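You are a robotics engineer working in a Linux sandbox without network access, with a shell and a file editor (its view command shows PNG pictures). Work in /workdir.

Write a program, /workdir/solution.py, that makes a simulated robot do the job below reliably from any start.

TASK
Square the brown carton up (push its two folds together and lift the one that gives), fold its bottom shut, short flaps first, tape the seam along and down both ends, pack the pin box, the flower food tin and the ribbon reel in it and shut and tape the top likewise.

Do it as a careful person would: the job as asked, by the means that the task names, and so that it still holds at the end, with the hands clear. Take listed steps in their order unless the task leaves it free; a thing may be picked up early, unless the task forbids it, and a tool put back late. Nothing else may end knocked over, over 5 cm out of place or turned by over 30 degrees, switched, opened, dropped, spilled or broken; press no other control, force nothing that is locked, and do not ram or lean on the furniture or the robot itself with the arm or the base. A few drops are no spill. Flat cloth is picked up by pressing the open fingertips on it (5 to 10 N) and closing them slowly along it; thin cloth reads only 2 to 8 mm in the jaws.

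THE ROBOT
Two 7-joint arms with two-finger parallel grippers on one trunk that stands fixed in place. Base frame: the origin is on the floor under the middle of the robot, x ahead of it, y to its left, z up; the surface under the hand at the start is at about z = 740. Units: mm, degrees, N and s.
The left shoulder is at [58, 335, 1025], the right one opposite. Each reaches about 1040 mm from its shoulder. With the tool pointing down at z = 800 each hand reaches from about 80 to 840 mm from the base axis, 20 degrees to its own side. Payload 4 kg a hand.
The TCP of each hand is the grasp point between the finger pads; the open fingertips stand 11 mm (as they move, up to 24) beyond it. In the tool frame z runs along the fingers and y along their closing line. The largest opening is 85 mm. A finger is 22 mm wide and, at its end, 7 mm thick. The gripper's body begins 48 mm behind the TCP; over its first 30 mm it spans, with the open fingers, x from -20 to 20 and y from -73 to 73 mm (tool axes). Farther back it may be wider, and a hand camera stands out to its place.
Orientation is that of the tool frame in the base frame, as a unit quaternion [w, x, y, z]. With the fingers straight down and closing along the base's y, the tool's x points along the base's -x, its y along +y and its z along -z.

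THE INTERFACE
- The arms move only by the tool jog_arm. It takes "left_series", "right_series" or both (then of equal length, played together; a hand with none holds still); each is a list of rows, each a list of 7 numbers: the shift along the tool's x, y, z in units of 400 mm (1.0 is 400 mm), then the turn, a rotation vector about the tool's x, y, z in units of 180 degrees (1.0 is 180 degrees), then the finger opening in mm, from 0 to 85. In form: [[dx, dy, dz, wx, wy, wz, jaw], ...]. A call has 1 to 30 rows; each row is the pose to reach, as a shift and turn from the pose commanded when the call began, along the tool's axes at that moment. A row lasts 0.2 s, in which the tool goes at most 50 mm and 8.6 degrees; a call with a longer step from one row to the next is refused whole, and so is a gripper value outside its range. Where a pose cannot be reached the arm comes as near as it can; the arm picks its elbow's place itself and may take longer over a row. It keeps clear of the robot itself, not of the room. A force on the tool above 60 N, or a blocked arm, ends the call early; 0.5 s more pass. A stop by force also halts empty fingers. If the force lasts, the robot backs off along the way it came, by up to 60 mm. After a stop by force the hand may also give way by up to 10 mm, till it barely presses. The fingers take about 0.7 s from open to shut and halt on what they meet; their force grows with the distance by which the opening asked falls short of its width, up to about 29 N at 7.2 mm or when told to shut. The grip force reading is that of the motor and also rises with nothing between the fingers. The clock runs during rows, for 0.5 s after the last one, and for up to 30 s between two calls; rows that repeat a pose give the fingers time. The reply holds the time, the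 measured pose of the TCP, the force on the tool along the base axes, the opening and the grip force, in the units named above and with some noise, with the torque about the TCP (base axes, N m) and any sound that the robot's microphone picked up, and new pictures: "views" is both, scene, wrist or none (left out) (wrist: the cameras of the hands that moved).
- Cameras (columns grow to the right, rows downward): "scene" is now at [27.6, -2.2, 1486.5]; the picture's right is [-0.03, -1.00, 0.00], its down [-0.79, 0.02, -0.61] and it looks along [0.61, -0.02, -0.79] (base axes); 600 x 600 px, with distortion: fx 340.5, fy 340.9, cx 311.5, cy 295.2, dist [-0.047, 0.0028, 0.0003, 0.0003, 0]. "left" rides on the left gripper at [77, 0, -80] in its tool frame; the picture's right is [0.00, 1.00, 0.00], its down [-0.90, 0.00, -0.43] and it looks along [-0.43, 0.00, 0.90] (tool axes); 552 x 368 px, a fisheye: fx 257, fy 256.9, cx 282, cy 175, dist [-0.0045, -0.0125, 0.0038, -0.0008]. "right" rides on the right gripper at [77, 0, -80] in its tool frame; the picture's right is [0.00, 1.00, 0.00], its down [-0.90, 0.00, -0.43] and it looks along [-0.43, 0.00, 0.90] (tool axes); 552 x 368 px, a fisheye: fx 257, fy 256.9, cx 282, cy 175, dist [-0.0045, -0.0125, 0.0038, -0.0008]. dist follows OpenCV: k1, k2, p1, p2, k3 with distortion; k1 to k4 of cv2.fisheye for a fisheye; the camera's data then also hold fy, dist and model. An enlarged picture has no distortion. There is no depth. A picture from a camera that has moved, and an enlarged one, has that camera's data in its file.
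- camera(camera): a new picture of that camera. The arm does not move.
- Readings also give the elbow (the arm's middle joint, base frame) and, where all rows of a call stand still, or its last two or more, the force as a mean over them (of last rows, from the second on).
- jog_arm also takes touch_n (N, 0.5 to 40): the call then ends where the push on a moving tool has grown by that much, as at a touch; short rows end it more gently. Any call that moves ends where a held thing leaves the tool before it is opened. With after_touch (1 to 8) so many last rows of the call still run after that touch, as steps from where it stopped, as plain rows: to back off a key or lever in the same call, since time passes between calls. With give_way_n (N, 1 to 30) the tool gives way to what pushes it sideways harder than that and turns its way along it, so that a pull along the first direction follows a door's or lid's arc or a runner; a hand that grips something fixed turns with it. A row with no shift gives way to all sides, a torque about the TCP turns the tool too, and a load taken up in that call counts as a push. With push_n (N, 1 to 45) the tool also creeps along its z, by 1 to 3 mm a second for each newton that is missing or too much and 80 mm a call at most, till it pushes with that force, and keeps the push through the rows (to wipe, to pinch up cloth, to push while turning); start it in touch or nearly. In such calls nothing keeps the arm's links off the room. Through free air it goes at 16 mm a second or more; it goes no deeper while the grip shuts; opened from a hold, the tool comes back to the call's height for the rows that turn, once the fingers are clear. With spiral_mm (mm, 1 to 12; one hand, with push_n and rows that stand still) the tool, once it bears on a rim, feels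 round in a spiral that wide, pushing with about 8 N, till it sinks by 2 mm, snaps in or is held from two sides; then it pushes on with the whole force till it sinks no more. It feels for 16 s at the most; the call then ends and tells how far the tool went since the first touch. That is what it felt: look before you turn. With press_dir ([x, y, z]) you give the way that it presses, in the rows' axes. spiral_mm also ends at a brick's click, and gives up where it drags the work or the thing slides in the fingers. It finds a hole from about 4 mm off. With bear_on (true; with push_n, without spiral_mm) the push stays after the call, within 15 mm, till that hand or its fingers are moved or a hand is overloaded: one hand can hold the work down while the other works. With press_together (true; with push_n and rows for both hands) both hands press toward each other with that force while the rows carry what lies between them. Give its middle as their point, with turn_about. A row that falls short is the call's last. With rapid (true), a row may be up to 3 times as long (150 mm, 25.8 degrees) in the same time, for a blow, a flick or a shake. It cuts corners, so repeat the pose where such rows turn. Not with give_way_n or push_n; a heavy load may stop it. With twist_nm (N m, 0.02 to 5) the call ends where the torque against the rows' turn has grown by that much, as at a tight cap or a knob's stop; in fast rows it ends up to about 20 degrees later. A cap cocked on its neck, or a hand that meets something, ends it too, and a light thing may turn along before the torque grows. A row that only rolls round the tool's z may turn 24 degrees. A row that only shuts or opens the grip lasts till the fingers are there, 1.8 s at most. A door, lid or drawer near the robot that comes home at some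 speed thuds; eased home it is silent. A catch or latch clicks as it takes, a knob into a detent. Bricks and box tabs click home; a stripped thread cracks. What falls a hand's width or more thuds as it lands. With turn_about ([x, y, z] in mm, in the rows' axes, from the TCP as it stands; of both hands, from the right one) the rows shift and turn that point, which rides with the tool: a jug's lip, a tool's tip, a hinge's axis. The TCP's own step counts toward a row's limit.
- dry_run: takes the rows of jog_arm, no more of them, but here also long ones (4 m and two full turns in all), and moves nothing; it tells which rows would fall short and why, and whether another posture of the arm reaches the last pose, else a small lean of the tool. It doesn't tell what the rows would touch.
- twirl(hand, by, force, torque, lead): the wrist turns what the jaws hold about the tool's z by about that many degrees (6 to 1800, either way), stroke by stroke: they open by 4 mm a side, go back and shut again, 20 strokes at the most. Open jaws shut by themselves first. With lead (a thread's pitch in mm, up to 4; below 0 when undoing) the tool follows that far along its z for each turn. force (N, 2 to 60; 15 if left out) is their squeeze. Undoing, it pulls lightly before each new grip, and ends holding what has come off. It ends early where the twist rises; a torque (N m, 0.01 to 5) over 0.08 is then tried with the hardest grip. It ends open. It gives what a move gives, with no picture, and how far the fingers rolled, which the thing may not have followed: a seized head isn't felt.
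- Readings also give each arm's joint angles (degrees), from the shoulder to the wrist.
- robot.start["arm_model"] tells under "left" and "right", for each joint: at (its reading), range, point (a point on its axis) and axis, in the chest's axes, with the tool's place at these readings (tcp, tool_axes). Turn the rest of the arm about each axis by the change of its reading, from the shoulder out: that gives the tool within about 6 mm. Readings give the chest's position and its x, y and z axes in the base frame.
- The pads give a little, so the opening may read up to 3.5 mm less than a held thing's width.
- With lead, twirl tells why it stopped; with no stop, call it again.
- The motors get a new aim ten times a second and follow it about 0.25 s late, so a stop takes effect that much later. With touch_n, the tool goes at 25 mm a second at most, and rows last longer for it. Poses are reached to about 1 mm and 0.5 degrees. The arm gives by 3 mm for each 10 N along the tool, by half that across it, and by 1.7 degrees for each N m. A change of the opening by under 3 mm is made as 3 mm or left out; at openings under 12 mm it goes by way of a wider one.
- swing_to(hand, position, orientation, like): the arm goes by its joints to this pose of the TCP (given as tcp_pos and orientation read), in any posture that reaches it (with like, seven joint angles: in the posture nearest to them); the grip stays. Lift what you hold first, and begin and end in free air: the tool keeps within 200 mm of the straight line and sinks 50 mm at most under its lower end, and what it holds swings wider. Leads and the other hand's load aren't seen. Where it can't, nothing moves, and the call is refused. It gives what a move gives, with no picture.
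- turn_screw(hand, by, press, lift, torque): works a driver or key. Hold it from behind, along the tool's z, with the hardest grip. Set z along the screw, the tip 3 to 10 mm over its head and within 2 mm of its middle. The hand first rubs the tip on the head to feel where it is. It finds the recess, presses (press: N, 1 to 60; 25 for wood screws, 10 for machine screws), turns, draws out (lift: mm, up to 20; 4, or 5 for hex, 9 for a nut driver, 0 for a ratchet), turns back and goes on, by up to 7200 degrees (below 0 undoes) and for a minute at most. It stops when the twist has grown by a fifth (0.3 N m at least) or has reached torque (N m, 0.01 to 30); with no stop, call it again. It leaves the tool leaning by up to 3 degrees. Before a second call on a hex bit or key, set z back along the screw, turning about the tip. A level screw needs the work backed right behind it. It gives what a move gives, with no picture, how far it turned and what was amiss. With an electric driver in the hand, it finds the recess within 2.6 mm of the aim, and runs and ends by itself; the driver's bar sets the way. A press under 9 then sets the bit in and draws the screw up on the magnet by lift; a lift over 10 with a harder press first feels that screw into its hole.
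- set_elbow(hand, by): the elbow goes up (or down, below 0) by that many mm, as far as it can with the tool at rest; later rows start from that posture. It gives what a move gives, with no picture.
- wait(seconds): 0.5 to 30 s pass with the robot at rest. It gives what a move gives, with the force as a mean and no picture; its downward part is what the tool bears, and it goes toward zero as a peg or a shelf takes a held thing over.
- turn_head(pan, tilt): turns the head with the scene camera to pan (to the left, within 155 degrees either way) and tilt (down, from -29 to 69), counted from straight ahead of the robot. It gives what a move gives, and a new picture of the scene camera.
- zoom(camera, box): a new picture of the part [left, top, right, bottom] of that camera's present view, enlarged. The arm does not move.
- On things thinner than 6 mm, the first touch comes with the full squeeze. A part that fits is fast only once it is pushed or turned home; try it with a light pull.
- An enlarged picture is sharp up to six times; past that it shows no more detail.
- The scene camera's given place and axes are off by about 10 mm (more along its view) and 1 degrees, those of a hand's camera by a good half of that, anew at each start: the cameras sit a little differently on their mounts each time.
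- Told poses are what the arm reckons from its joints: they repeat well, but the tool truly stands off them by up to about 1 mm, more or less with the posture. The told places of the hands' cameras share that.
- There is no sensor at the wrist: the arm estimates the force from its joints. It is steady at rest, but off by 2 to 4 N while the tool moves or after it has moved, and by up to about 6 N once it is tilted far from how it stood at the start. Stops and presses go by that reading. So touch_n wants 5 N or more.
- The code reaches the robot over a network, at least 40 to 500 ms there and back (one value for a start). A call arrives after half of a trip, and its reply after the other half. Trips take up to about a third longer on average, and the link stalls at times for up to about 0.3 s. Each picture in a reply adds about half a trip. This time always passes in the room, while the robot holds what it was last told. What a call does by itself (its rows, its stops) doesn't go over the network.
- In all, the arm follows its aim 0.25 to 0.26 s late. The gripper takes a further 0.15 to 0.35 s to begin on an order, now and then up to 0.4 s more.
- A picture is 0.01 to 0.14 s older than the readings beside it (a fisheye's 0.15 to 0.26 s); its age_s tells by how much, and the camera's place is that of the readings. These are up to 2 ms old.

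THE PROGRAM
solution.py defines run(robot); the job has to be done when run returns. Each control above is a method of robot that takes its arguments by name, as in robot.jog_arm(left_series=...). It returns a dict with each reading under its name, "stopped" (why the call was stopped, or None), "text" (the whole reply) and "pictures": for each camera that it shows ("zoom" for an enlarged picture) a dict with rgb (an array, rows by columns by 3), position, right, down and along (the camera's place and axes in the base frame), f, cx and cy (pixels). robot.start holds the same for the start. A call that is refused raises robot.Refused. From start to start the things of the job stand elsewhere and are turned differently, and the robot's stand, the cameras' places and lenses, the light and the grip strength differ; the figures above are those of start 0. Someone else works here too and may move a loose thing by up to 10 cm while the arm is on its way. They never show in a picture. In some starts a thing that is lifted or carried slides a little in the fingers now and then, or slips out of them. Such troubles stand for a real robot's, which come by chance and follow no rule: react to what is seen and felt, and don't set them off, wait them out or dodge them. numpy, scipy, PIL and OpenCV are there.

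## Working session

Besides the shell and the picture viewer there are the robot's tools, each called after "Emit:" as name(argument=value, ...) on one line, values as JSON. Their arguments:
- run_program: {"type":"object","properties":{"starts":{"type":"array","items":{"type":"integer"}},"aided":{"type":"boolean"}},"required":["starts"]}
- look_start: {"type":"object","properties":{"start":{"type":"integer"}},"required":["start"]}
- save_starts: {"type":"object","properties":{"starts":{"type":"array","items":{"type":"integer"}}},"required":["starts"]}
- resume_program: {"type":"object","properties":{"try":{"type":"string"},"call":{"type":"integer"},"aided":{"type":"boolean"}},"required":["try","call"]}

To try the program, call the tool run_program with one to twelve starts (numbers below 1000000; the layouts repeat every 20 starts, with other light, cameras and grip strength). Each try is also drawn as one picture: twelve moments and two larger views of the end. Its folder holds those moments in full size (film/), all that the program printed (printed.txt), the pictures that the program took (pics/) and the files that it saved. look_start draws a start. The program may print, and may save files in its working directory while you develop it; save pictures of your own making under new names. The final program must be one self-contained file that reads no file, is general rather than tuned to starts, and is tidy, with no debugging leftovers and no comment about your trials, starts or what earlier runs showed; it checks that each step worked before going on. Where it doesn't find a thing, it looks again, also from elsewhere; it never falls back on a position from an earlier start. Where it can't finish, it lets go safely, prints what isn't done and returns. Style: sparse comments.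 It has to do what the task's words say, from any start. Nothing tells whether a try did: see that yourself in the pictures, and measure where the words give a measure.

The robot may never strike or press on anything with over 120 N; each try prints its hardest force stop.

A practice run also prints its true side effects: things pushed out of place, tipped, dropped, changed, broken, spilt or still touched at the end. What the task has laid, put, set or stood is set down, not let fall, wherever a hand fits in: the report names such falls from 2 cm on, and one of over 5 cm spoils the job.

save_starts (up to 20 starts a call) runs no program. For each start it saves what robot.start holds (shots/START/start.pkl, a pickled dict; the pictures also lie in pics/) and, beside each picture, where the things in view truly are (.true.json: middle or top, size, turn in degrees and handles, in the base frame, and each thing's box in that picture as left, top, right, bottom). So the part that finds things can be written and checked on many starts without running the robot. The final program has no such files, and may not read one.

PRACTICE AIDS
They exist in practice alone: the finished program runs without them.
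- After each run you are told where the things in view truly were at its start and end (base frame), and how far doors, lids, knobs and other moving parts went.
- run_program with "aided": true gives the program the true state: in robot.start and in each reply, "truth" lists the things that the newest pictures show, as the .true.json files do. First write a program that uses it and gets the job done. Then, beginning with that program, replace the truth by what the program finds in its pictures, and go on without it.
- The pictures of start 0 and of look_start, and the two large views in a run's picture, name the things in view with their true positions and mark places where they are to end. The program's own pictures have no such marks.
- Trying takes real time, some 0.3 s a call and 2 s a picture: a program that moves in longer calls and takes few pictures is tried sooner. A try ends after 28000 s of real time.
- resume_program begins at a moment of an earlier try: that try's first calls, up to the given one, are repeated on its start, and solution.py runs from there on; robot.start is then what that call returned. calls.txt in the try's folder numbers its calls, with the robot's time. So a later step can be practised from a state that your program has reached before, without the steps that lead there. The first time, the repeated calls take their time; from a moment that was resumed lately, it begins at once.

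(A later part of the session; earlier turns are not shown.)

```bash
cd /workdir; ls; ls runs | tail -5; wc -l dev/parts/*; cat dev/harness.py; nproc; free -g
```

```text
dev
m.png
m2.png
pics
runs
shots
solution.py
start0
034_start2
035_start0
036_start0
037_start0
037_start13
  107 dev/parts/a_base.py
  170 dev/parts/b_models.py
  209 dev/parts/c_vision.py
  112 dev/parts/d_arms.py
   83 dev/parts/e_plan.py
  711 dev/parts/f_job.py
 1392 total
import sys,os,glob,pickle,time,traceback,re
sys.path.insert(0,'/workdir/dev')
from vis import *
import prog
class Proxy:
    def __init__(s,robot):
        s._r=robot; s.start=robot.start; s.Refused=robot.Refused; s.t=robot.start['time']; s.truth={}; s.n=0; s.shot=None; s.log=open('moves.txt','w'); s.last=robot.start
    def __getattr__(s,k):
        f=getattr(s._r,k)
        def call(**kw):
            r=f(**kw); s.t=r.get('time',s.t)
            if 'left_tcp_pos' in r: s.last=r
            if r.get('pictures'):
                t=r.get('truth') or []
                s.truth={o['name'].replace('brown carton ',''):o for o in (t['things'] if isinstance(t,dict) else t)}
            if k=='zoom':
                s.shot=r['pictures']['zoom']; s.n+=1
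                d=dict(s.shot); d['rgb']=cv2.imencode('.png',d['rgb'])[1]
                pickle.dump(dict(shot=d,truth=s.truth,t=s.t,r={a:b for a,b in s.last.items() if a.startswith(('left_','right_'))},camera=kw['camera']),open('z%02d.pkl'%s.n,'wb'))
            ex=' // '.join(l for l in r['text'].split('\n') if not l.startswith(('time','left_','right_','chest','head','truth','stops so far')))
            if k=='jog_arm':
                who=[f.name+':%d'%f.lineno for f in traceback.extract_stack() if f.filename.endswith('prog.py') and f.name not in ('play','move','together','shift')][-2:]
                o='[%.1f] %s'%(s.t,'>'.join(who))
                for h in SIDE:
                    if h+'_series' in kw: o+=' | %s%d %s F%s M%s w%.1f q%s'%(h[0],len(kw[h+'_series']),np.round(r[h+'_tcp_pos']).astype(int),np.array(r[h+'_contact_force']),np.round(np.array(r[h+'_moment'])*100).astype(int),r[h+'_gripper_width'],np.round(r[h+'_joint angles']).astype(int))
                s.log.write(re.sub(r'\s+',' ',o).replace('[ ','[')+(' !! '+ex if ex else '')+'\n'); s.log.flush()
                if 'out of reach' in ex or (r['stopped'] and 'left the tool' not in ex): print('   ![%.0f] %s %s'%(s.t,who[-1],ex[:330]),flush=True)
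            return r
        return call
FL={BOTTOM:['front bottom flap','right bottom flap','back bottom flap','left bottom flap'],TOP:['front top flap','right top flap','back top flap','left top flap']}
def true_frame(t):
    h=u=None
    for k in ('right wall','back wall','left wall'):
        if k in t: h=-vec(*t[k]['axis'])
    for k,sg in (('front bottom flap',-1),('front top flap',1),('back bottom flap',1),('back top flap',-1)):
        if k in t: u=sg*vec(*t[k]['axis']); break
    if h is None or u is None or 'brown carton' not in t: return None
    R=frame(np.cross(u,h),u)
    return Place(vec(*t['brown carton']['centre'])+R[:,2]*71.75,R)
def compare(job,thing,t):
    o='%s %s yaw %.1f'%(thing.name,thing.place.p,heading(thing.place.R[:,0] if abs(thing.place.R[2,0])<.7 else thing.place.R[:,2]))
    if thing is job.carton:
        o+=' skew %d'%thing.skew; f=true_frame(t)
        if f: o+=' ERR %s %s'%(thing.place.p-f.p,np.degrees(rotvec(thing.place.R@f.R.T)))
        if 'left wall' in t: o+=' true skew %d'%t['left wall']['now']
        if t: o+=' folds '+' '.join('/'.join(str(int(t[k]['now'])) if k in t else '?' for k in FL[e]) for e in FL)
    else:
        c=[v for k,v in t.items() if k.endswith(thing.name) and 'centre' in v]
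        if c: o+=' ERR %s %.1f'%(thing.place.p-c[0]['centre'],(heading(thing.place.R[:,0])-c[0]['yaw']+90)%180-90 if thing.symmetry else 0)+(' tilt %d'%c[0]['tilt'] if c[0]['tilt']>2 else '')
    return o
def instrument(job,px):
    def save(pic,items,tag): cv2.imwrite('v%02d_%s.jpg'%(px.n,tag.replace(' ','_')),draw(px.shot,pic,items))
    last={}
    look=job.eyes.look
    def look2(*a): last['p']=look(*a); return last['p']
    job.eyes.look=look2
    def wrapm(name,after):
        f=getattr(job,name)
        def g(*a):
            try: r=f(*a)
            except Failed:
                after(None,*a); raise
            after(r,*a); return r
        setattr(job,name,g)
    def loc(r,thing):
        p=last['p']; print('  [%.0f] z%02d %.2f %s'%(px.t,px.n,p.score(thing.model,thing.place),compare(job,thing,px.truth)),'' if r else 'FAILED',flush=True); save(p,[(thing.model,thing.place)],thing.name)
    wrapm('locate',loc)
    wrapm('measure_skew',lambda r,*a: loc(1,job.carton))
    wrapm('measure_folds',lambda r,*a: (print('   folds',r),loc(1,job.carton)))
    def gun(r):
        tool=job.arms.pose('right'); h=job.gun_in_hand; pl=Place(tool.p+tool.R@h.p,tool.R@h.R); o=''
        g=px.truth.get('red tape gun')
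        if g:
            c=(vec(*g['centre'])-tool.p)@tool.R; v=(vec(*g['centre'])-g['handles'][0])@tool.R; o='true %s tau %.1f'%(c,np.degrees(np.arctan2(v[2],v[0])))
        print('  [%.0f] z%02d %.2f gun in hand'%(px.t,px.n,last['p'].score(GUN,pl)),h.p,r,o,flush=True); save(last['p'],[(GUN,pl)],'held')
    wrapm('measure_gun',gun)
def state(job):
    d={k:v for k,v in job.__dict__.items() if k not in ('arms','eyes') and not callable(v)}
    for k in ('arms','eyes'): d[k]={a:b for a,b in getattr(job,k).__dict__.items() if a!='robot' and not callable(b)}
    return d
def begin(robot):
    px=Proxy(robot); first=0
    if robot.start['time']>1:
        best=None
        for f in glob.glob('/workdir/runs/*/step_*.pkl'):
            if abs(float(f.split('_')[-1][:-4])-robot.start['time'])<.06:
                d=pickle.load(open(f,'rb'))
                if all(norm(np.subtract(d['arms']['reply'][h+'_tcp_pos'],robot.start[h+'_tcp_pos']))<1 for h in SIDE) and (best is None or f>best[0]): best=f,d
        print('state',best[0]); first=int(best[0].split('_')[-2]); d=best[1]
        job=Job.__new__(Job); job.arms=Arms.__new__(Arms); job.eyes=Eyes.__new__(Eyes)
        for k in ('arms','eyes'): getattr(job,k).__dict__.update(d.pop(k)); getattr(job,k).robot=px
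        job.__dict__.update(d)
        fresh=[Carton(),tape_gun(),leaflet(),*goods()]
        for a,b in zip([job.gun,job.leaflet,*job.goods],fresh[1:]): a.model=b.model
        job.goods=dict(zip(job.goods,goods().values()))
    else: job=Job(px)
    instrument(job,px)
    return job,px,first
def go(robot,last=99,retry=False):
    job,px,first=begin(robot); t0=time.time()
    for i,(name,f,*a) in list(enumerate(job.steps()))[first:last+1]:
        pickle.dump(state(job),open('step_%02d_%.1f.pkl'%(i,px.t),'wb'))
        print('== %d %s  t=%.1f real=%d'%(i,name,px.t,time.time()-t0),flush=True)
        try:
            if retry:
                if not job.attempt(name,f,*a): return job,px
            else: f(*a)
        except Failed as e:
            print('FAILED',e); traceback.print_exc(limit=-4,file=sys.stdout); px.camera(camera='scene'); return job,px
        if i==0: print('  mount',job.eyes.mount)
        if i==1: print('  edge %.0f leaflet %s white %s'%(job.edge,job.leaflet.place.p,job.eyes.white))
    pickle.dump(state(job),open('step_%02d_%.1f.pkl'%(i+1,px.t),'wb'))
    print('== end t=%.1f real=%d'%(px.t,time.time()-t0))
    return job,px
2
               total        used        free      shared  buff/cache   available
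Mem:               3           0           3           0           0           3
Swap:              0           0           0
```

```bash
cd /workdir; cat dev/parts/a_base.py dev/parts/b_models.py
```

```text
"""Square a flat carton up, tape its bottom, pack three things in it and tape its top."""
import re
from collections import namedtuple

import cv2
import numpy as np
from scipy import ndimage
from scipy.optimize import least_squares
from scipy.spatial.transform import Rotation

X, Y, Z = np.eye(3)
TABLE = 740.0
SIDE = {'left': 1, 'right': -1}

Pose = namedtuple('Pose', 'p R jaw')
Place = namedtuple('Place', 'p R')
Stowing = namedtuple('Stowing', 'width lower slide facing leans')


class Failed(Exception):
    """A step did not have the result that it should have."""


# ---------------------------------------------------------------- geometry

def vec(*values):
    return np.array(values, float)


def cos(degrees):
    return np.cos(np.radians(degrees))


def sin(degrees):
    return np.sin(np.radians(degrees))


def norm(v):
    return np.linalg.norm(v, axis=-1)


def unit(v):
    return v / norm(v)[..., None]


def at_height(p, z):
    return vec(p[0], p[1], z)


def heading(v):
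    return np.degrees(np.arctan2(v[1], v[0]))


def direction(yaw):
    return vec(cos(yaw), sin(yaw), 0)


def wrap(degrees, middle=0):
    return (degrees - middle + 180) % 360 + middle - 180


def toward(v, way):
    """v or its opposite, whichever points more along way."""
    return v if v @ way >= 0 else -v


def turned(rotvec):
    return Rotation.from_rotvec(rotvec).as_matrix()


def rot(axis, degrees):
    return turned(unit(axis) * np.radians(degrees))


def rotvec(R):
    return Rotation.from_matrix(R).as_rotvec()


def frame(z, x):
    z = unit(z)
    x = unit(x - z * (x @ z))
    return np.column_stack([x, np.cross(z, x), z])


def down(yaw):
    return frame(-Z, -direction(yaw))


def leaning(way, degrees, camera):
    """Fingers down but tipped toward way, with the hand's camera on the given side."""
    return frame(way * sin(degrees) - Z * cos(degrees), camera)


def tip_length(jaw):
    return np.sqrt(57.15 ** 2 - (jaw / 2 - 5) ** 2) - 32.1 - 0.6 * (1 - jaw / 85)


def touching(R, jaw, point, normal):
    """The pose in which the fingertips just touch a face at this point."""
    half = 11 * abs(normal @ R[:, 0]) + (jaw / 2 + 7) * abs(normal @ R[:, 1])
    return Pose(point + normal * half - R[:, 2] * tip_length(jaw), R, jaw)


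def shifted(pose, by):
    return pose._replace(p=pose.p + by)


# ---------------------------------------------------------------- shapes

PLAIN, CARD, TAPE, RED, BLUE, GREEN, DARK, WHITE = range(8)


class Prism:
    """A convex outline drawn out along z. A model is a list of these."""

    def __init__(self, colour, outline, low, high, origin=np.zeros(3), axes=np.eye(3)):
        self.colour = colour
        a, b = (origin + np.c_[outline, np.full(len(outline), z)] @ axes.T for z in (low, high))
        after = np.roll(np.arange(len(a)), -1)
        self.edges = [*zip(a, a[after]), *zip(b, b[after]), *zip(a, b)]
        sides = unit(np.cross(a[after] - a, axes[:, 2]))
        sides *= np.sign(sides[0] @ (a[0] - a.mean(0)))
        self.normals = np.vstack([sides, -axes[:, 2], axes[:, 2]])
        self.offsets = (self.normals * np.vstack([a, a[0], b[0]])).sum(1)


def rectangle(x0, x1, y0, y1):
    return [(x0, y0), (x1, y0), (x1, y1), (x0, y1)]


def circle(radius, x=0, y=0):
    return [(x + radius * cos(a), y + radius * sin(a)) for a in range(0, 360, 15)]


def link(a, b, radius):
    along = heading(np.subtract(b, a))
    return [(end[0] + radius * cos(along + turn + k), end[1] + radius * sin(along + turn + k))
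            for end, turn in ((b, 0), (a, 180)) for k in (-90, -45, 0, 45, 90)]


# The carton's axes: u along its seams, h from bottom to top, d across; the origin is its middle.
HALF_U, HALF_D, BOARD, FLAP = 100, 70, 3.5, 71
HINGE = {'short': 47, 'long': 51}
BOTTOM, TOP = -1, 1


def carton_model(skew, folds):
    """skew is 90 when it is square; folds holds four flap angles for either end."""
    rise = 2 * HALF_D * vec(cos(skew), 0, sin(skew))
    left, right = vec(-HALF_U, 0, -HALF_D), vec(HALF_U, 0, -HALF_D)
    corners = [left, right, right + rise, left + rise]
    model = []
    for i, kind in enumerate(('long', 'short') * 2):
        a, b = corners[i], corners[(i + 1) % 4]
        along, half = unit(b - a), norm(b - a) / 2
        out = np.cross(Y, along)
        middle = (a + b + out * BOARD) / 2
        wall = rectangle(-half, half, -HINGE[kind], HINGE[kind])
        model.append(Prism(CARD, wall, -BOARD / 2, BOARD / 2, middle, np.c_[along, Y, out]))
        for end in (BOTTOM, TOP):
            way = end * Y * cos(folds[end][i]) - out * sin(folds[end][i])
            model.append(Prism(CARD, rectangle(BOARD - half, half - BOARD, 0, FLAP), -BOARD / 2, BOARD / 2,
                               middle + end * Y * HINGE[kind], np.c_[along, way, np.cross(along, way)]))
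    return model


# The gun's axes: x from handle to nose, z along its roll, upward as it lies on its side plate.
ROLLER, ROLLER_RADIUS = vec(141.5, -50.5, 0), 12
GUN_GRIP, GUN_HEIGHT = vec(-48, -17, -1), 29
GUN = [Prism(RED, rectangle(-153, -30, -28, -6), -20, 18),
       Prism(TAPE, circle(55, 35, 7.5), -24, 24),
       Prism(RED, circle(37, 35, 7.5), -24, 24.5),
       Prism(PLAIN, circle(ROLLER_RADIUS, *ROLLER[:2]), -25, 25)]

CALIBRATION_JAW = 58
FINGERS = [Prism(colour, np.array(outline) * (1, side), -half, half, axes=np.c_[Z, Y, -X])
           for side in (1, -1) for colour, half, outline in (
               (DARK, 18, link((-77.7, 61.8), (-30.4, 54.6), 5.7)),
               (DARK, 19, link((-75.6, 13.1), (-24, 36.1), 6)),
               (DARK, 13, [(-36, 48.4), (-24.4, 52.5), (-21, 42.9), (-33.6, 39.8)]),
               (DARK, 7, rectangle(-30, 13, 36, 42.5)),
               (PLAIN, 11, rectangle(-18.6, 19.7, 28.5, 36)),
               (DARK, 15, [(-77, 0), (-77, 40), (-49.6, 18), (-47.5, 15), (-47.5, 0)]))]

class Thing:
    """Something on the table. discs are (x, y, radius) in its own axes and cover its footprint."""

    def __init__(self, name, colour, model, height, discs, symmetry):
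        self.name, self.colour, self.model, self.symmetry = name, colour, model, symmetry
        self.height, self.discs = height, np.array(discs, float)
        self.place = Place(vec(0, 0, TABLE + height / 2), np.eye(3))
        self.packed = False

    def middle(self):
        return self.place.p

    def radius(self):
        return (norm(self.discs[:, :2]) + self.discs[:, 2]).max()

    def posts(self):
        """Upright cylinders (x, y, radius, top) that the hands have to keep clear of."""
        feet = self.place.p + self.discs[:, :2] @ self.place.R[:, :2].T
        return np.c_[feet[:, :2], self.discs[:, 2], np.full(len(feet), TABLE + self.height)]


class Carton(Thing):
    def __init__(self):
        super().__init__('carton', CARD, None, 2 * (HALF_D + BOARD), [], 180)
        self.skew, self.folds = 2, {BOTTOM: [0] * 4, TOP: [0] * 4}
        self.reshape()

    def reshape(self):
        self.model = carton_model(self.skew, self.folds)

    def middle(self):
        return self.place.p + self.place.R @ vec(cos(self.skew), 0, sin(self.skew) - 1) * HALF_D

    def radius(self):
        return 165 + 45 * cos(self.skew)

    def posts(self):
        rim = [(u, 0, d) for u in np.linspace(-HALF_U, HALF_U, 21) for d in (-HALF_D, 0, HALF_D)]
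        feet = self.place.p + np.array(rim) @ self.place.R.T
        return np.c_[feet[:, :2], np.full((len(feet), 2), (8, self.place.p[2] + HINGE['long'] + FLAP))]

    def seam(self):
        """The way along the seam toward the robot."""
        return toward(self.place.R[:, 0], -X)


def tape_gun():
    discs = [(35, 7.5, 55), (105, -35, 28), (141, -50, 14)] + [(x, -17, 14) for x in range(-140, -20, 20)]
    return Thing('tape gun', RED, GUN, 2 * GUN_HEIGHT, discs, 360)


def leaflet():
    sheet = Prism(WHITE, rectangle(-210, 210, 0, 282), -1, 0, -Z * 132, frame(Z * sin(20) - X * cos(20), -Y))
    return Thing('leaflet', WHITE, [sheet], 264, [(10, y, 10) for y in range(-200, 201, 20)], 360)


def goods():
    """Each thing to pack, its width in the jaws, and how it goes in.

    It is lowered and then slid along the seam, to stations counted from the carton's middle away from the
    robot. The hand's camera faces the same way (1) or back (-1), and the wrist leans toward it.
    """
    box = [Prism(BLUE, rectangle(-40, 40, -25, 25), -14, 14)]
    reel = [Prism(RED, circle(26.5), -15, 15)]
    tin = [Prism(GREEN, circle(26), -20, 20)]
    return {Thing('pin box', BLUE, box, 28, [(-17, 0, 32), (17, 0, 32)], 180): Stowing(50, -50, -59, 1, (15, 22)),
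            Thing('ribbon reel', RED, reel, 30, [(0, 0, 27)], 0): Stowing(54, 64, 72, -1, (22, 28)),
            Thing('flower food tin', GREEN, tin, 40, [(0, 0, 26)], 0): Stowing(52, 12, 12, 1, (-12, -25))}


TABLE_EDGE = [Prism(CARD, rectangle(0, 2, -400, 400), -30, 0)]


def gaps(points, posts):
    """Distance from each point to each post."""
    aside = norm(points[..., None, :2] - posts[:, :2]) - posts[:, 2]
    return np.hypot(np.maximum(aside, 0), np.maximum(points[..., None, 2] - posts[:, 3], 0))


def clearance(pose, posts):
    half = pose.jaw / 2
    balls = np.array([ball for s in (1, -1) for ball in (
        (0, s * (half + 5), 12, 11), (0, s * (half + 7), -8, 11), (0, s * (half + 22), -30, 15),
        (0, s * 56, -72, 17), (55, s * 25, -143, 27))] + [
        (79, 0, -92, 23), (-35, 0, -98, 22), (0, 0, -90, 40), (0, 0, -160, 47), (0, 0, -235, 47), (0, 0, -310, 50)])
    return (gaps(pose.p + balls[:, :3] @ pose.R.T, posts) - balls[:, 3:]).min()


def stretch(hand, pose):
    """The share of the arm's length that the pose takes."""
    return norm(pose.p - pose.R[:, 2] * 310 - vec(58, SIDE[hand] * 335, 1025)) / 725
```

```bash
cd /workdir; cat dev/parts/c_vision.py
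```

```text
# ---------------------------------------------------------------- finding things in pictures

def cast(model, eye, rays):
    """Depth, face normal and colour of what each ray meets first."""
    depth, normal, colour = np.full(len(rays), 1e6), np.zeros_like(rays), np.full(len(rays), PLAIN)
    for prism in model:
        slope = rays @ prism.normals.T + 1e-12
        reach = (prism.offsets - prism.normals @ eye) / slope
        enter = np.where(slope < 0, reach, -np.inf)
        near = enter.max(1)
        hit = (near < np.where(slope > 0, reach, np.inf).min(1)) & (near < depth)
        depth[hit], normal[hit], colour[hit] = near[hit], prism.normals[enter.argmax(1)[hit]], prism.colour
    return depth, normal, colour


def visible_edges(model, eye, spacing):
    """Points on the edges that show from eye, the way across each, and the colours on both sides."""
    a, b = np.array([edge for prism in model for edge in prism.edges]).transpose(1, 0, 2)
    counts = np.maximum(1, norm(b - a) / spacing).astype(int)
    share = np.concatenate([(np.arange(n) + 0.5) / n for n in counts])
    along = np.repeat(b - a, counts, 0)
    points = np.repeat(a, counts, 0) + along * share[:, None]
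    across = unit(np.cross(along, points - eye))
    (d1, n1, c1), (d2, n2, c2) = (cast(model, eye, unit(points + across * k - eye)) for k in (0.6, -0.6))
    differ = (c1 != c2) | (abs(d1 - d2) > 12) | ((n1 * n2).sum(1) < 0.9)
    keep = differ & (abs(np.minimum(d1, d2) - norm(points - eye)) < 3.5)
    return points[keep], across[keep], c1[keep], c2[keep]


def ramp(value, none, full):
    return np.clip((value - none) / (full - none), 0, 1)


def blurred(image, sigma):
    return cv2.GaussianBlur(image, (0, 0), sigma)


def gradient(image):
    return np.stack([cv2.Sobel(image, -1, 1, 0), cv2.Sobel(image, -1, 0, 1)], -1) / 8


class Picture:
    """An enlarged picture. white is the table's colour; mount corrects the camera's given pose."""

    def __init__(self, shot, white=None, mount=np.zeros(6)):
        axes = np.column_stack([shot['right'], shot['down'], shot['along']])
        self.eye = np.array(shot['position']) + axes @ mount[:3]
        self.axes = axes @ turned(np.radians(mount[3:]))
        self.f, self.centre = shot['f'], vec(shot['cx'], shot['cy'])
        rgb = blurred(shot['rgb'].astype(np.float32), 0.8) + 2
        self.rgb = rgb / np.float32(np.median(rgb) if white is None else white)
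        self.fields = {}

    def project(self, points):
        local = (points - self.eye) @ self.axes
        return self.centre + self.f * local[..., :2] / local[..., 2:]

    def sample(self, image, points):
        """The image's values at rows of points."""
        return cv2.remap(image, self.project(points).astype(np.float32), None, cv2.INTER_LINEAR)

    def mask(self, colour):
        r, g, b = self.rgb.transpose(2, 0, 1)
        light = (r + g + b) / 3
        warm, purple = (r - b) / (3 * light), (r - 2 * g + b) / (3 * light)
        ramps = {CARD: ((warm, .06, .13), (purple, .18, .1)),
                 TAPE: ((warm, .24, .32), (purple, .18, .1)),
                 RED: ((purple, .1, .22),),
                 BLUE: ((warm, -.1, -.2),),
                 GREEN: ((purple, -.1, -.22),),
                 DARK: ((light, .62, .45),),
                 WHITE: ((light, 1.1, 1.4),)}[colour]
        return np.prod([ramp(*arguments) for arguments in ramps], 0)

    def field(self, colour, sigma):
        """The slope of a colour's mask or, for PLAIN, the doubled direction of any edge."""
        key = colour, round(sigma, 1)
        if key not in self.fields:
            if colour != PLAIN:
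                self.fields[key] = gradient(blurred(self.mask(colour), sigma)) * (2.5 * sigma)
            else:
                slope = gradient(np.log(self.rgb))
                gx, gy = slope[..., 0], slope[..., 1]
                scale = blurred((gx * gx + gy * gy).sum(2), 3) + 0.02 ** 2
                doubled = np.dstack([(gx * gx - gy * gy).sum(2), (2 * gx * gy).sum(2)]) / scale[..., None]
                self.fields[key] = blurred(doubled, sigma) * (0.4 * sigma)
        return self.fields[key]

    def agreement(self, model, place, blur):
        """Points on the model's edges, and a function that tells how well sets of them match the picture."""
        points, across, outer, inner = visible_edges(model, (self.eye - place.p) @ place.R, max(3, 1.2 * blur))
        points, across = points @ place.R.T + place.p, across @ place.R.T
        nx, ny = unit(self.project(points + across) - self.project(points)).T
        sigma = max(1.2, blur * self.f / norm(place.p - self.eye))
        weights = {PLAIN: np.c_[nx * nx - ny * ny, 2 * nx * ny] / len(points)}
        borders = max(1, np.sum(outer != inner))
        for colour in {*outer, *inner} - {PLAIN}:
            sign = (outer == colour) * 1.0 - (inner == colour)
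            weights[colour] = np.c_[nx, ny] * sign[:, None] * min(1, blur / 3) / borders

        def match(sets):
            return sum(np.einsum('hnk,nk->h', self.sample(self.field(colour, sigma), sets), weight)
                       for colour, weight in weights.items())
        return points, match

    def score(self, model, place):
        points, match = self.agreement(model, place, 2)
        return match(points[None])[0]

    def fit(self, model, place, reach, turn, plane=np.eye(3), finest=0.3):
        """Slide and turn the model in a plane, coarse to fine, till its edges lie on the picture's."""
        step = np.clip(reach / 6, 2, 9)
        while step > finest:
            points, match = self.agreement(model, place, step * 0.8)
            middle = points.mean(0)
            notch = np.degrees(step / norm(points - middle).max())
            shifts = step * np.arange(-(reach // step), reach // step + 1)
            shifts = np.dstack(np.meshgrid(shifts, shifts)).reshape(-1, 2) @ plane[:, :2].T
            options = []
            for degrees in notch * np.arange(-(turn // notch), turn // notch + 1):
                R = rot(plane[:, 2], degrees)
                scores = match((points - middle) @ R.T + middle + shifts[:, None])
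                options.append((scores.max(), R, shifts[scores.argmax()]))
            _, R, shift = max(options, key=lambda option: option[0])
            place = Place(middle + R @ (place.p - middle) + shift, R @ place.R)
            reach, turn, step = step * 1.25, min(turn, notch * 1.25), step / 2.5
        return place

    def best(self, model, places):
        return max(places, key=lambda place: self.score(model, place))

    def search(self, thing):
        """The likeliest place of a thing anywhere in the picture, lying as it did."""
        middle, radius = thing.middle(), thing.radius()
        grid = np.stack(np.meshgrid(np.arange(280, 900, 5.), np.arange(-750, 450, 5.), middle[2]), -1)[:, :, 0]
        mask = self.sample(self.mask(thing.colour), grid)
        size = radius / 15 if thing.colour == CARD else 4
        blobs = blurred(mask, size) - blurred(mask, 2 * size)
        peaks = np.flatnonzero(blobs == ndimage.maximum_filter(blobs, 15))
        places = []
        for seed in grid.reshape(-1, 3)[peaks[np.argsort(-blobs.flat[peaks])[:4]]]:
            for yaw in range(0, max(thing.symmetry, 1), 60):
                R = rot(Z, yaw)
                start = Place(seed + R @ (thing.place.p - middle), R @ thing.place.R)
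                places.append(self.fit(thing.model, start, min(radius * 0.7, 110), min(thing.symmetry, 33), finest=2))
        return self.fit(thing.model, self.best(thing.model, places), 8, min(thing.symmetry, 4))

    def share(self, colour, points):
        return self.sample(self.mask(colour), np.array([points])).mean()


class Eyes:
    def __init__(self, robot):
        self.robot = robot
        self.scene = robot.turn_head(pan=-10, tilt=50)['pictures']['scene']
        self.white, self.mount = None, np.zeros(6)

    def shot(self, centre, radius):
        view = centre - self.scene['position']
        depth = view @ self.scene['along']
        size = self.scene['rgb'].shape[0]
        half = np.clip(self.scene['f'] * radius * norm(view) / depth ** 2, size / 12, size / 2)
        middle = vec(self.scene['cx'], self.scene['cy'])
        middle += self.scene['f'] * vec(view @ self.scene['right'], view @ self.scene['down']) / depth
        corner = np.clip(middle - half, 0, size - 2 * half).astype(int)
        box = [*corner.tolist(), *(corner + int(2 * half)).tolist()]
        return self.robot.zoom(camera='scene', box=box)['pictures']['zoom']

    def look(self, centre, radius):
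        return Picture(self.shot(centre, radius), self.white, self.mount)

    def look_from(self, hand):
        return Picture(self.robot.zoom(camera=hand, box=[112, 5, 452, 345])['pictures']['zoom'], self.white)

    def overview(self):
        """The whole work place; the commonest colour on the table sets the white."""
        shot = self.shot(vec(560, -130, TABLE + 60), 480)
        grid = np.stack(np.meshgrid(np.arange(430, 720, 4.), np.arange(-620, 260, 4.), TABLE), -1)[:, :, 0]
        picture = Picture(shot, 1, self.mount)
        colours = picture.sample(picture.rgb, grid).reshape(-1, 3)
        tints = colours / colours.sum(1, keepdims=True)
        near = np.ones(len(tints), bool)
        for spread in (0.05, 0.03, 0.02):
            near = norm(tints - np.median(tints[near], 0)) < spread
        self.white = np.median(colours[near], 0)
        return Picture(shot, self.white, self.mount)

    def calibrate(self, views):
        """Correct the scene camera's pose by pictures of the fingers at known poses. Returns the misfit in mm."""
        for reach, turn in ((50, 4), (12, 2), (4, 1)):
            marks = []
            for shot, poses in views:
                picture = Picture(shot, None, self.mount)
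                for pose in poses:
                    seen = picture.fit(FINGERS, Place(pose.p, pose.R), reach, turn, frame(pose.p - picture.eye, Y))
                    ray = unit(seen.p - 35 * seen.R[:, 2] - picture.eye) @ picture.axes
                    marks.append((ray, pose.p - 35 * pose.R[:, 2]))
            rays, points = map(np.array, zip(*marks))
            axes = np.column_stack([self.scene[key] for key in ('right', 'down', 'along')])

            def misfit(mount):
                local = ((points - self.scene['position']) @ axes - mount[:3]) @ turned(np.radians(mount[3:]))
                return np.cross(local, rays)

            self.mount = least_squares(lambda mount: np.r_[misfit(mount).ravel(), mount / (25, 25, 40, 2, 2, 2)],
                                       self.mount, loss='soft_l1').x
        return np.sort(norm(misfit(self.mount)))[-2]
```

```bash
cd /workdir; cat dev/parts/d_arms.py dev/parts/e_plan.py
```

```text
# ---------------------------------------------------------------- moving the arms

def between(a, b, share):
    return Pose(a.p + (b.p - a.p) * share, a.R @ turned(rotvec(a.R.T @ b.R) * share), a.jaw + (b.jaw - a.jaw) * share)


def tilt_and_yaw(hand, R):
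    """The yaw is counted within the range of that hand's last joint."""
    axis = np.cross(R[:, 2], Z)
    tilt = axis * np.arccos(np.clip(-R[2, 2], -1, 1)) / max(norm(axis), 1e-9)
    return tilt, wrap(heading(-turned(-tilt) @ R[:, 0]), SIDE[hand] * 145)


class Arms:
    """Takes the hands through poses in the base frame. Ways are given as {hand: [poses]}."""

    def __init__(self, robot):
        self.robot, self.reply = robot, robot.start
        self.aim = {hand: self.pose(hand)._replace(jaw=85) for hand in SIDE}
        self.carrying = set()
        self.heard = []

    def pose(self, hand):
        R = Rotation.from_quat(np.roll(self.reply[hand + '_orientation'], -1)).as_matrix()
        return Pose(np.array(self.reply[hand + '_tcp_pos']), R, self.reply[hand + '_gripper_width'])

    def force(self, hand):
        return np.array(self.reply[hand + '_contact_force'])

    def moment(self, hand):
        return np.array(self.reply[hand + '_moment'])

    def forget_aims(self):
        self.aim = {hand: self.pose(hand)._replace(jaw=aim.jaw) for hand, aim in self.aim.items()}

    def row(self, hand, pose):
        aim = self.aim[hand]
        return [*map(float, (pose.p - aim.p) @ aim.R / 400), *map(float, rotvec(aim.R.T @ pose.R) / np.pi),
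                float(np.clip(pose.jaw, 0, 85))]

    def play(self, rows, **options):
        """Returns True if a touch ended it."""
        while True:
            count = min(30, *map(len, rows.values()))
            self.reply = self.robot.jog_arm(**options, **{
                hand + '_series': [self.row(hand, pose) for pose in poses[:count]] for hand, poses in rows.items()})
            text, stopped = self.reply['text'], self.reply['stopped']
            self.heard += re.findall(r'\w+', ' '.join(re.findall(r'heard: (.*)', text)))
            if stopped and (row := re.search(r'row (\d+)', stopped)):
                count = min(count, int(row[1]))
            self.aim.update({hand: poses[count - 1] for hand, poses in rows.items()})
            misses = [(norm(self.aim[hand].p - self.pose(hand).p),
                       np.degrees(norm(rotvec(self.aim[hand].R.T @ self.pose(hand).R)))) for hand in rows]
            if stopped or 'out of reach' in text:
                self.forget_aims()
            if stopped and 'left the tool' in stopped:
                if any(f'{hand} hand' in stopped for hand in self.carrying):
                    raise Failed('it slipped out of the fingers')
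                rows = {hand: [between(self.aim[hand], poses[count - 1], 0.5)] + poses[count - 1:]
                        for hand, poses in rows.items()}
                continue
            if stopped and 'touch_n' in options and 'as was asked' in stopped:
                return True
            if stopped:
                raise Failed(stopped)
            if 'out of reach' in text and any(far > 20 or askew > 10 for far, askew in misses):
                raise Failed('a pose is out of reach')
            rows = {hand: poses[count:] for hand, poses in rows.items()}
            if not all(rows.values()):
                return False
            if 'out of reach' in text:
                rows = {hand: [between(self.aim[hand], poses[0], k) for k in (1 / 3, 2 / 3)] + poses
                        for hand, poses in rows.items()}

    def move(self, ways, step=40, turn=8, hold=0, **options):
        """Straight from pose to pose, at most step mm and turn degrees a row; hold rows let the force settle."""
        rows = {hand: [self.aim[hand]] for hand in ways}
        for i in range(max(map(len, ways.values()))):
            legs = {hand: (rows[hand][-1], way[min(i, len(way) - 1)]) for hand, way in ways.items()}
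            count = max(int(max(norm(b.p - a.p) / step, np.degrees(norm(rotvec(a.R.T @ b.R))) / turn) * 0.999) + 1
                        for a, b in legs.values())
            for hand, (a, b) in legs.items():
                rows[hand] += [between(a, b, k / count) for k in range(1, count + 1)]
        return self.play({hand: poses[1:] + poses[-1:] * hold for hand, poses in rows.items()}, **options)

    def together(self, stages, **options):
        """stages is a list of {hand: pose}."""
        return self.move({hand: [stage[hand] for stage in stages] for hand in stages[0]}, **options)

    def fly(self, goals, **options):
        """Through free air, turning each hand the way round that its wrist allows."""
        ways, count = {}, 1
        for hand, goal in goals.items():
            ways[hand] = start, end = self.aim[hand], goal
            (tilt0, yaw0), (tilt1, yaw1) = tilt_and_yaw(hand, start.R), tilt_and_yaw(hand, end.R)
            turn = np.hypot(np.degrees(norm(tilt1 - tilt0)), yaw1 - yaw0)
            count = max(count, int(max(norm(end.p - start.p) / 45, turn / 7.6)) + 1)
        for hand, (start, end) in ways.items():
            (tilt0, yaw0), (tilt1, yaw1) = tilt_and_yaw(hand, start.R), tilt_and_yaw(hand, end.R)
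            ways[hand] = [Pose(start.p + (end.p - start.p) * k,
                               turned(tilt0 + (tilt1 - tilt0) * k) @ down(yaw0 + (yaw1 - yaw0) * k), end.jaw)
                          for k in np.arange(1, count + 1) / count]
        self.move(ways, step=48, turn=8.3, **options)

    def shift(self, shifts, **options):
        return self.move({hand: [shifted(self.aim[hand], by)] for hand, by in shifts.items()}, **options)

    def grip(self, hand, jaw):
        self.play({hand: [self.aim[hand]._replace(jaw=jaw)]})
        return self.pose(hand).jaw


# ---------------------------------------------------------------- planning

FLAT_HALF = vec(HALF_U + HALF_D, HINGE['long'] + FLAP)
GRASP_HEIGHT = 20


def excess(value, low, high):
    return np.maximum(0, np.maximum(low - value, value - high))


def overlap(x, y, yaw, half, posts):
    """How deep the posts stand in a rectangle at each of these places, weighted by their last column."""
    dx, dy = posts[:, 0] - x[..., None], posts[:, 1] - y[..., None]
    c, s = cos(yaw)[..., None], sin(yaw)[..., None]
    u, h = abs(dx * c + dy * s) - half[0], abs(dy * c - dx * s) - half[1]
    distance = np.hypot(np.maximum(u, 0), np.maximum(h, 0)) + np.minimum(np.maximum(u, h), 0)
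    return (np.maximum(posts[:, 2] - distance, 0) * posts[:, 3]).max(-1)


def drag_route(middle, yaw, obstacles, edge):
    """Places (x, y, yaw) by which the flat carton gets to lie across the robot with room at both folds.

    obstacles holds groups of weighted posts. The route is empty if the carton lies well enough.
    """
    def crowding(x, y, yaw, half):
        return sum(overlap(x, y, yaw, half, posts) for posts in obstacles)

    def badness(x, y, yaw):
        return (8 * excess(wrap(yaw, -90), -97, -83) + 2 * excess(x, max(470, edge + 110), 590)
                + excess(y, -215, -70) + 3 * crowding(x, y, yaw, vec(FLAT_HALF[0] + 50, 62))
                + crowding(x, y, yaw, FLAT_HALF + 5))

    axes = middle[0] + 12 * np.arange(-18, 19), middle[1] + 12 * np.arange(-20, 21), yaw + 5 * np.arange(-36, 36)
    x, y, yaws = np.meshgrid(*axes, indexing='ij')
    final = badness(x, y, yaws)
    toll = 0.15 * crowding(x, y, yaws, FLAT_HALF + 10) + 0.3 * excess(x, edge + 85, 720)
    toll[[0, -1]] = toll[:, [0, -1]] = 1e6
    steps = np.stack(np.meshgrid(*[(-1, 0, 1)] * 3, indexing='ij'), -1)
    cost = final
    for _ in range(60):
        cost = np.minimum(final, toll + ndimage.grey_erosion(cost, structure=-norm(steps), mode='wrap'))
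    route = [np.array((18, 20, 36))]
    while cost[tuple(route[-1] % cost.shape)] < final[tuple(route[-1] % cost.shape)] and len(route) < 70:
        options = [(cost[tuple((route[-1] + step) % cost.shape)] + norm(step), tuple(step))
                   for step in steps.reshape(-1, 3) if step.any()]
        route.append(route[-1] + min(options)[1])
    if final[18, 20, 36] - final[tuple(route[-1] % cost.shape)] < 40:
        return []
    return (route - route[0]) * vec(12, 12, 5) + vec(*middle[:2], yaw)


def work_spot(posts, edge, foot):
    """Where the carton can be turned and taped: clear of the table's edge, the leaflet and loose things."""
    spots = np.stack(np.meshgrid(np.arange(470, 590, 5.), np.arange(-190, -85, 5.), TABLE), -1).reshape(-1, 3)
    cost = (3 * excess(spots[:, 0], edge + 116, foot - 209) + 0.15 * norm(spots - vec(510, -135, TABLE))
            + np.maximum(0, 175 - gaps(spots, posts).min(1)))
    return spots[cost.argmin()]


def holding(middle, camera, lean, roll, jaw):
    """The left hand's pose with this point between the pads."""
    R = rot(camera, roll) @ leaning(-camera, lean, camera)
    return Pose(middle - R[:, 2] * 8, R, jaw)


def best_grasp(thing, stowing, posts):
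    """The pose in which to take a thing, and its lean."""
    yaws = heading(thing.place.R[:, 0]) + np.arange(0, 360, thing.symmetry or 15)
    options = []
    for yaw in yaws:
        for lean in stowing.leans:
            for roll in (0, -10, 10, -18, 18):
                height = TABLE + GRASP_HEIGHT + 45 * abs(sin(roll))
                pose = holding(at_height(thing.place.p, height), direction(yaw), lean, roll, stowing.width + 22)
                wrist = tilt_and_yaw('left', pose.R)[1]
                room = min(clearance(shifted(pose, Z * lift), posts) for lift in (0, 40))
                cost = (abs(roll) + 0.3 * abs(lean) + 4 * excess(room, 12, np.inf) + 2 * excess(wrist, 0, 280)
                        + 0.03 * abs(wrist - 90 * (1 + stowing.facing))
                        + 2000 * excess(stretch('left', shifted(pose, Z * 60)), 0.42, 0.95))
                options.append((cost, pose, lean))
    return min(options, key=lambda option: option[0])[1:]
```

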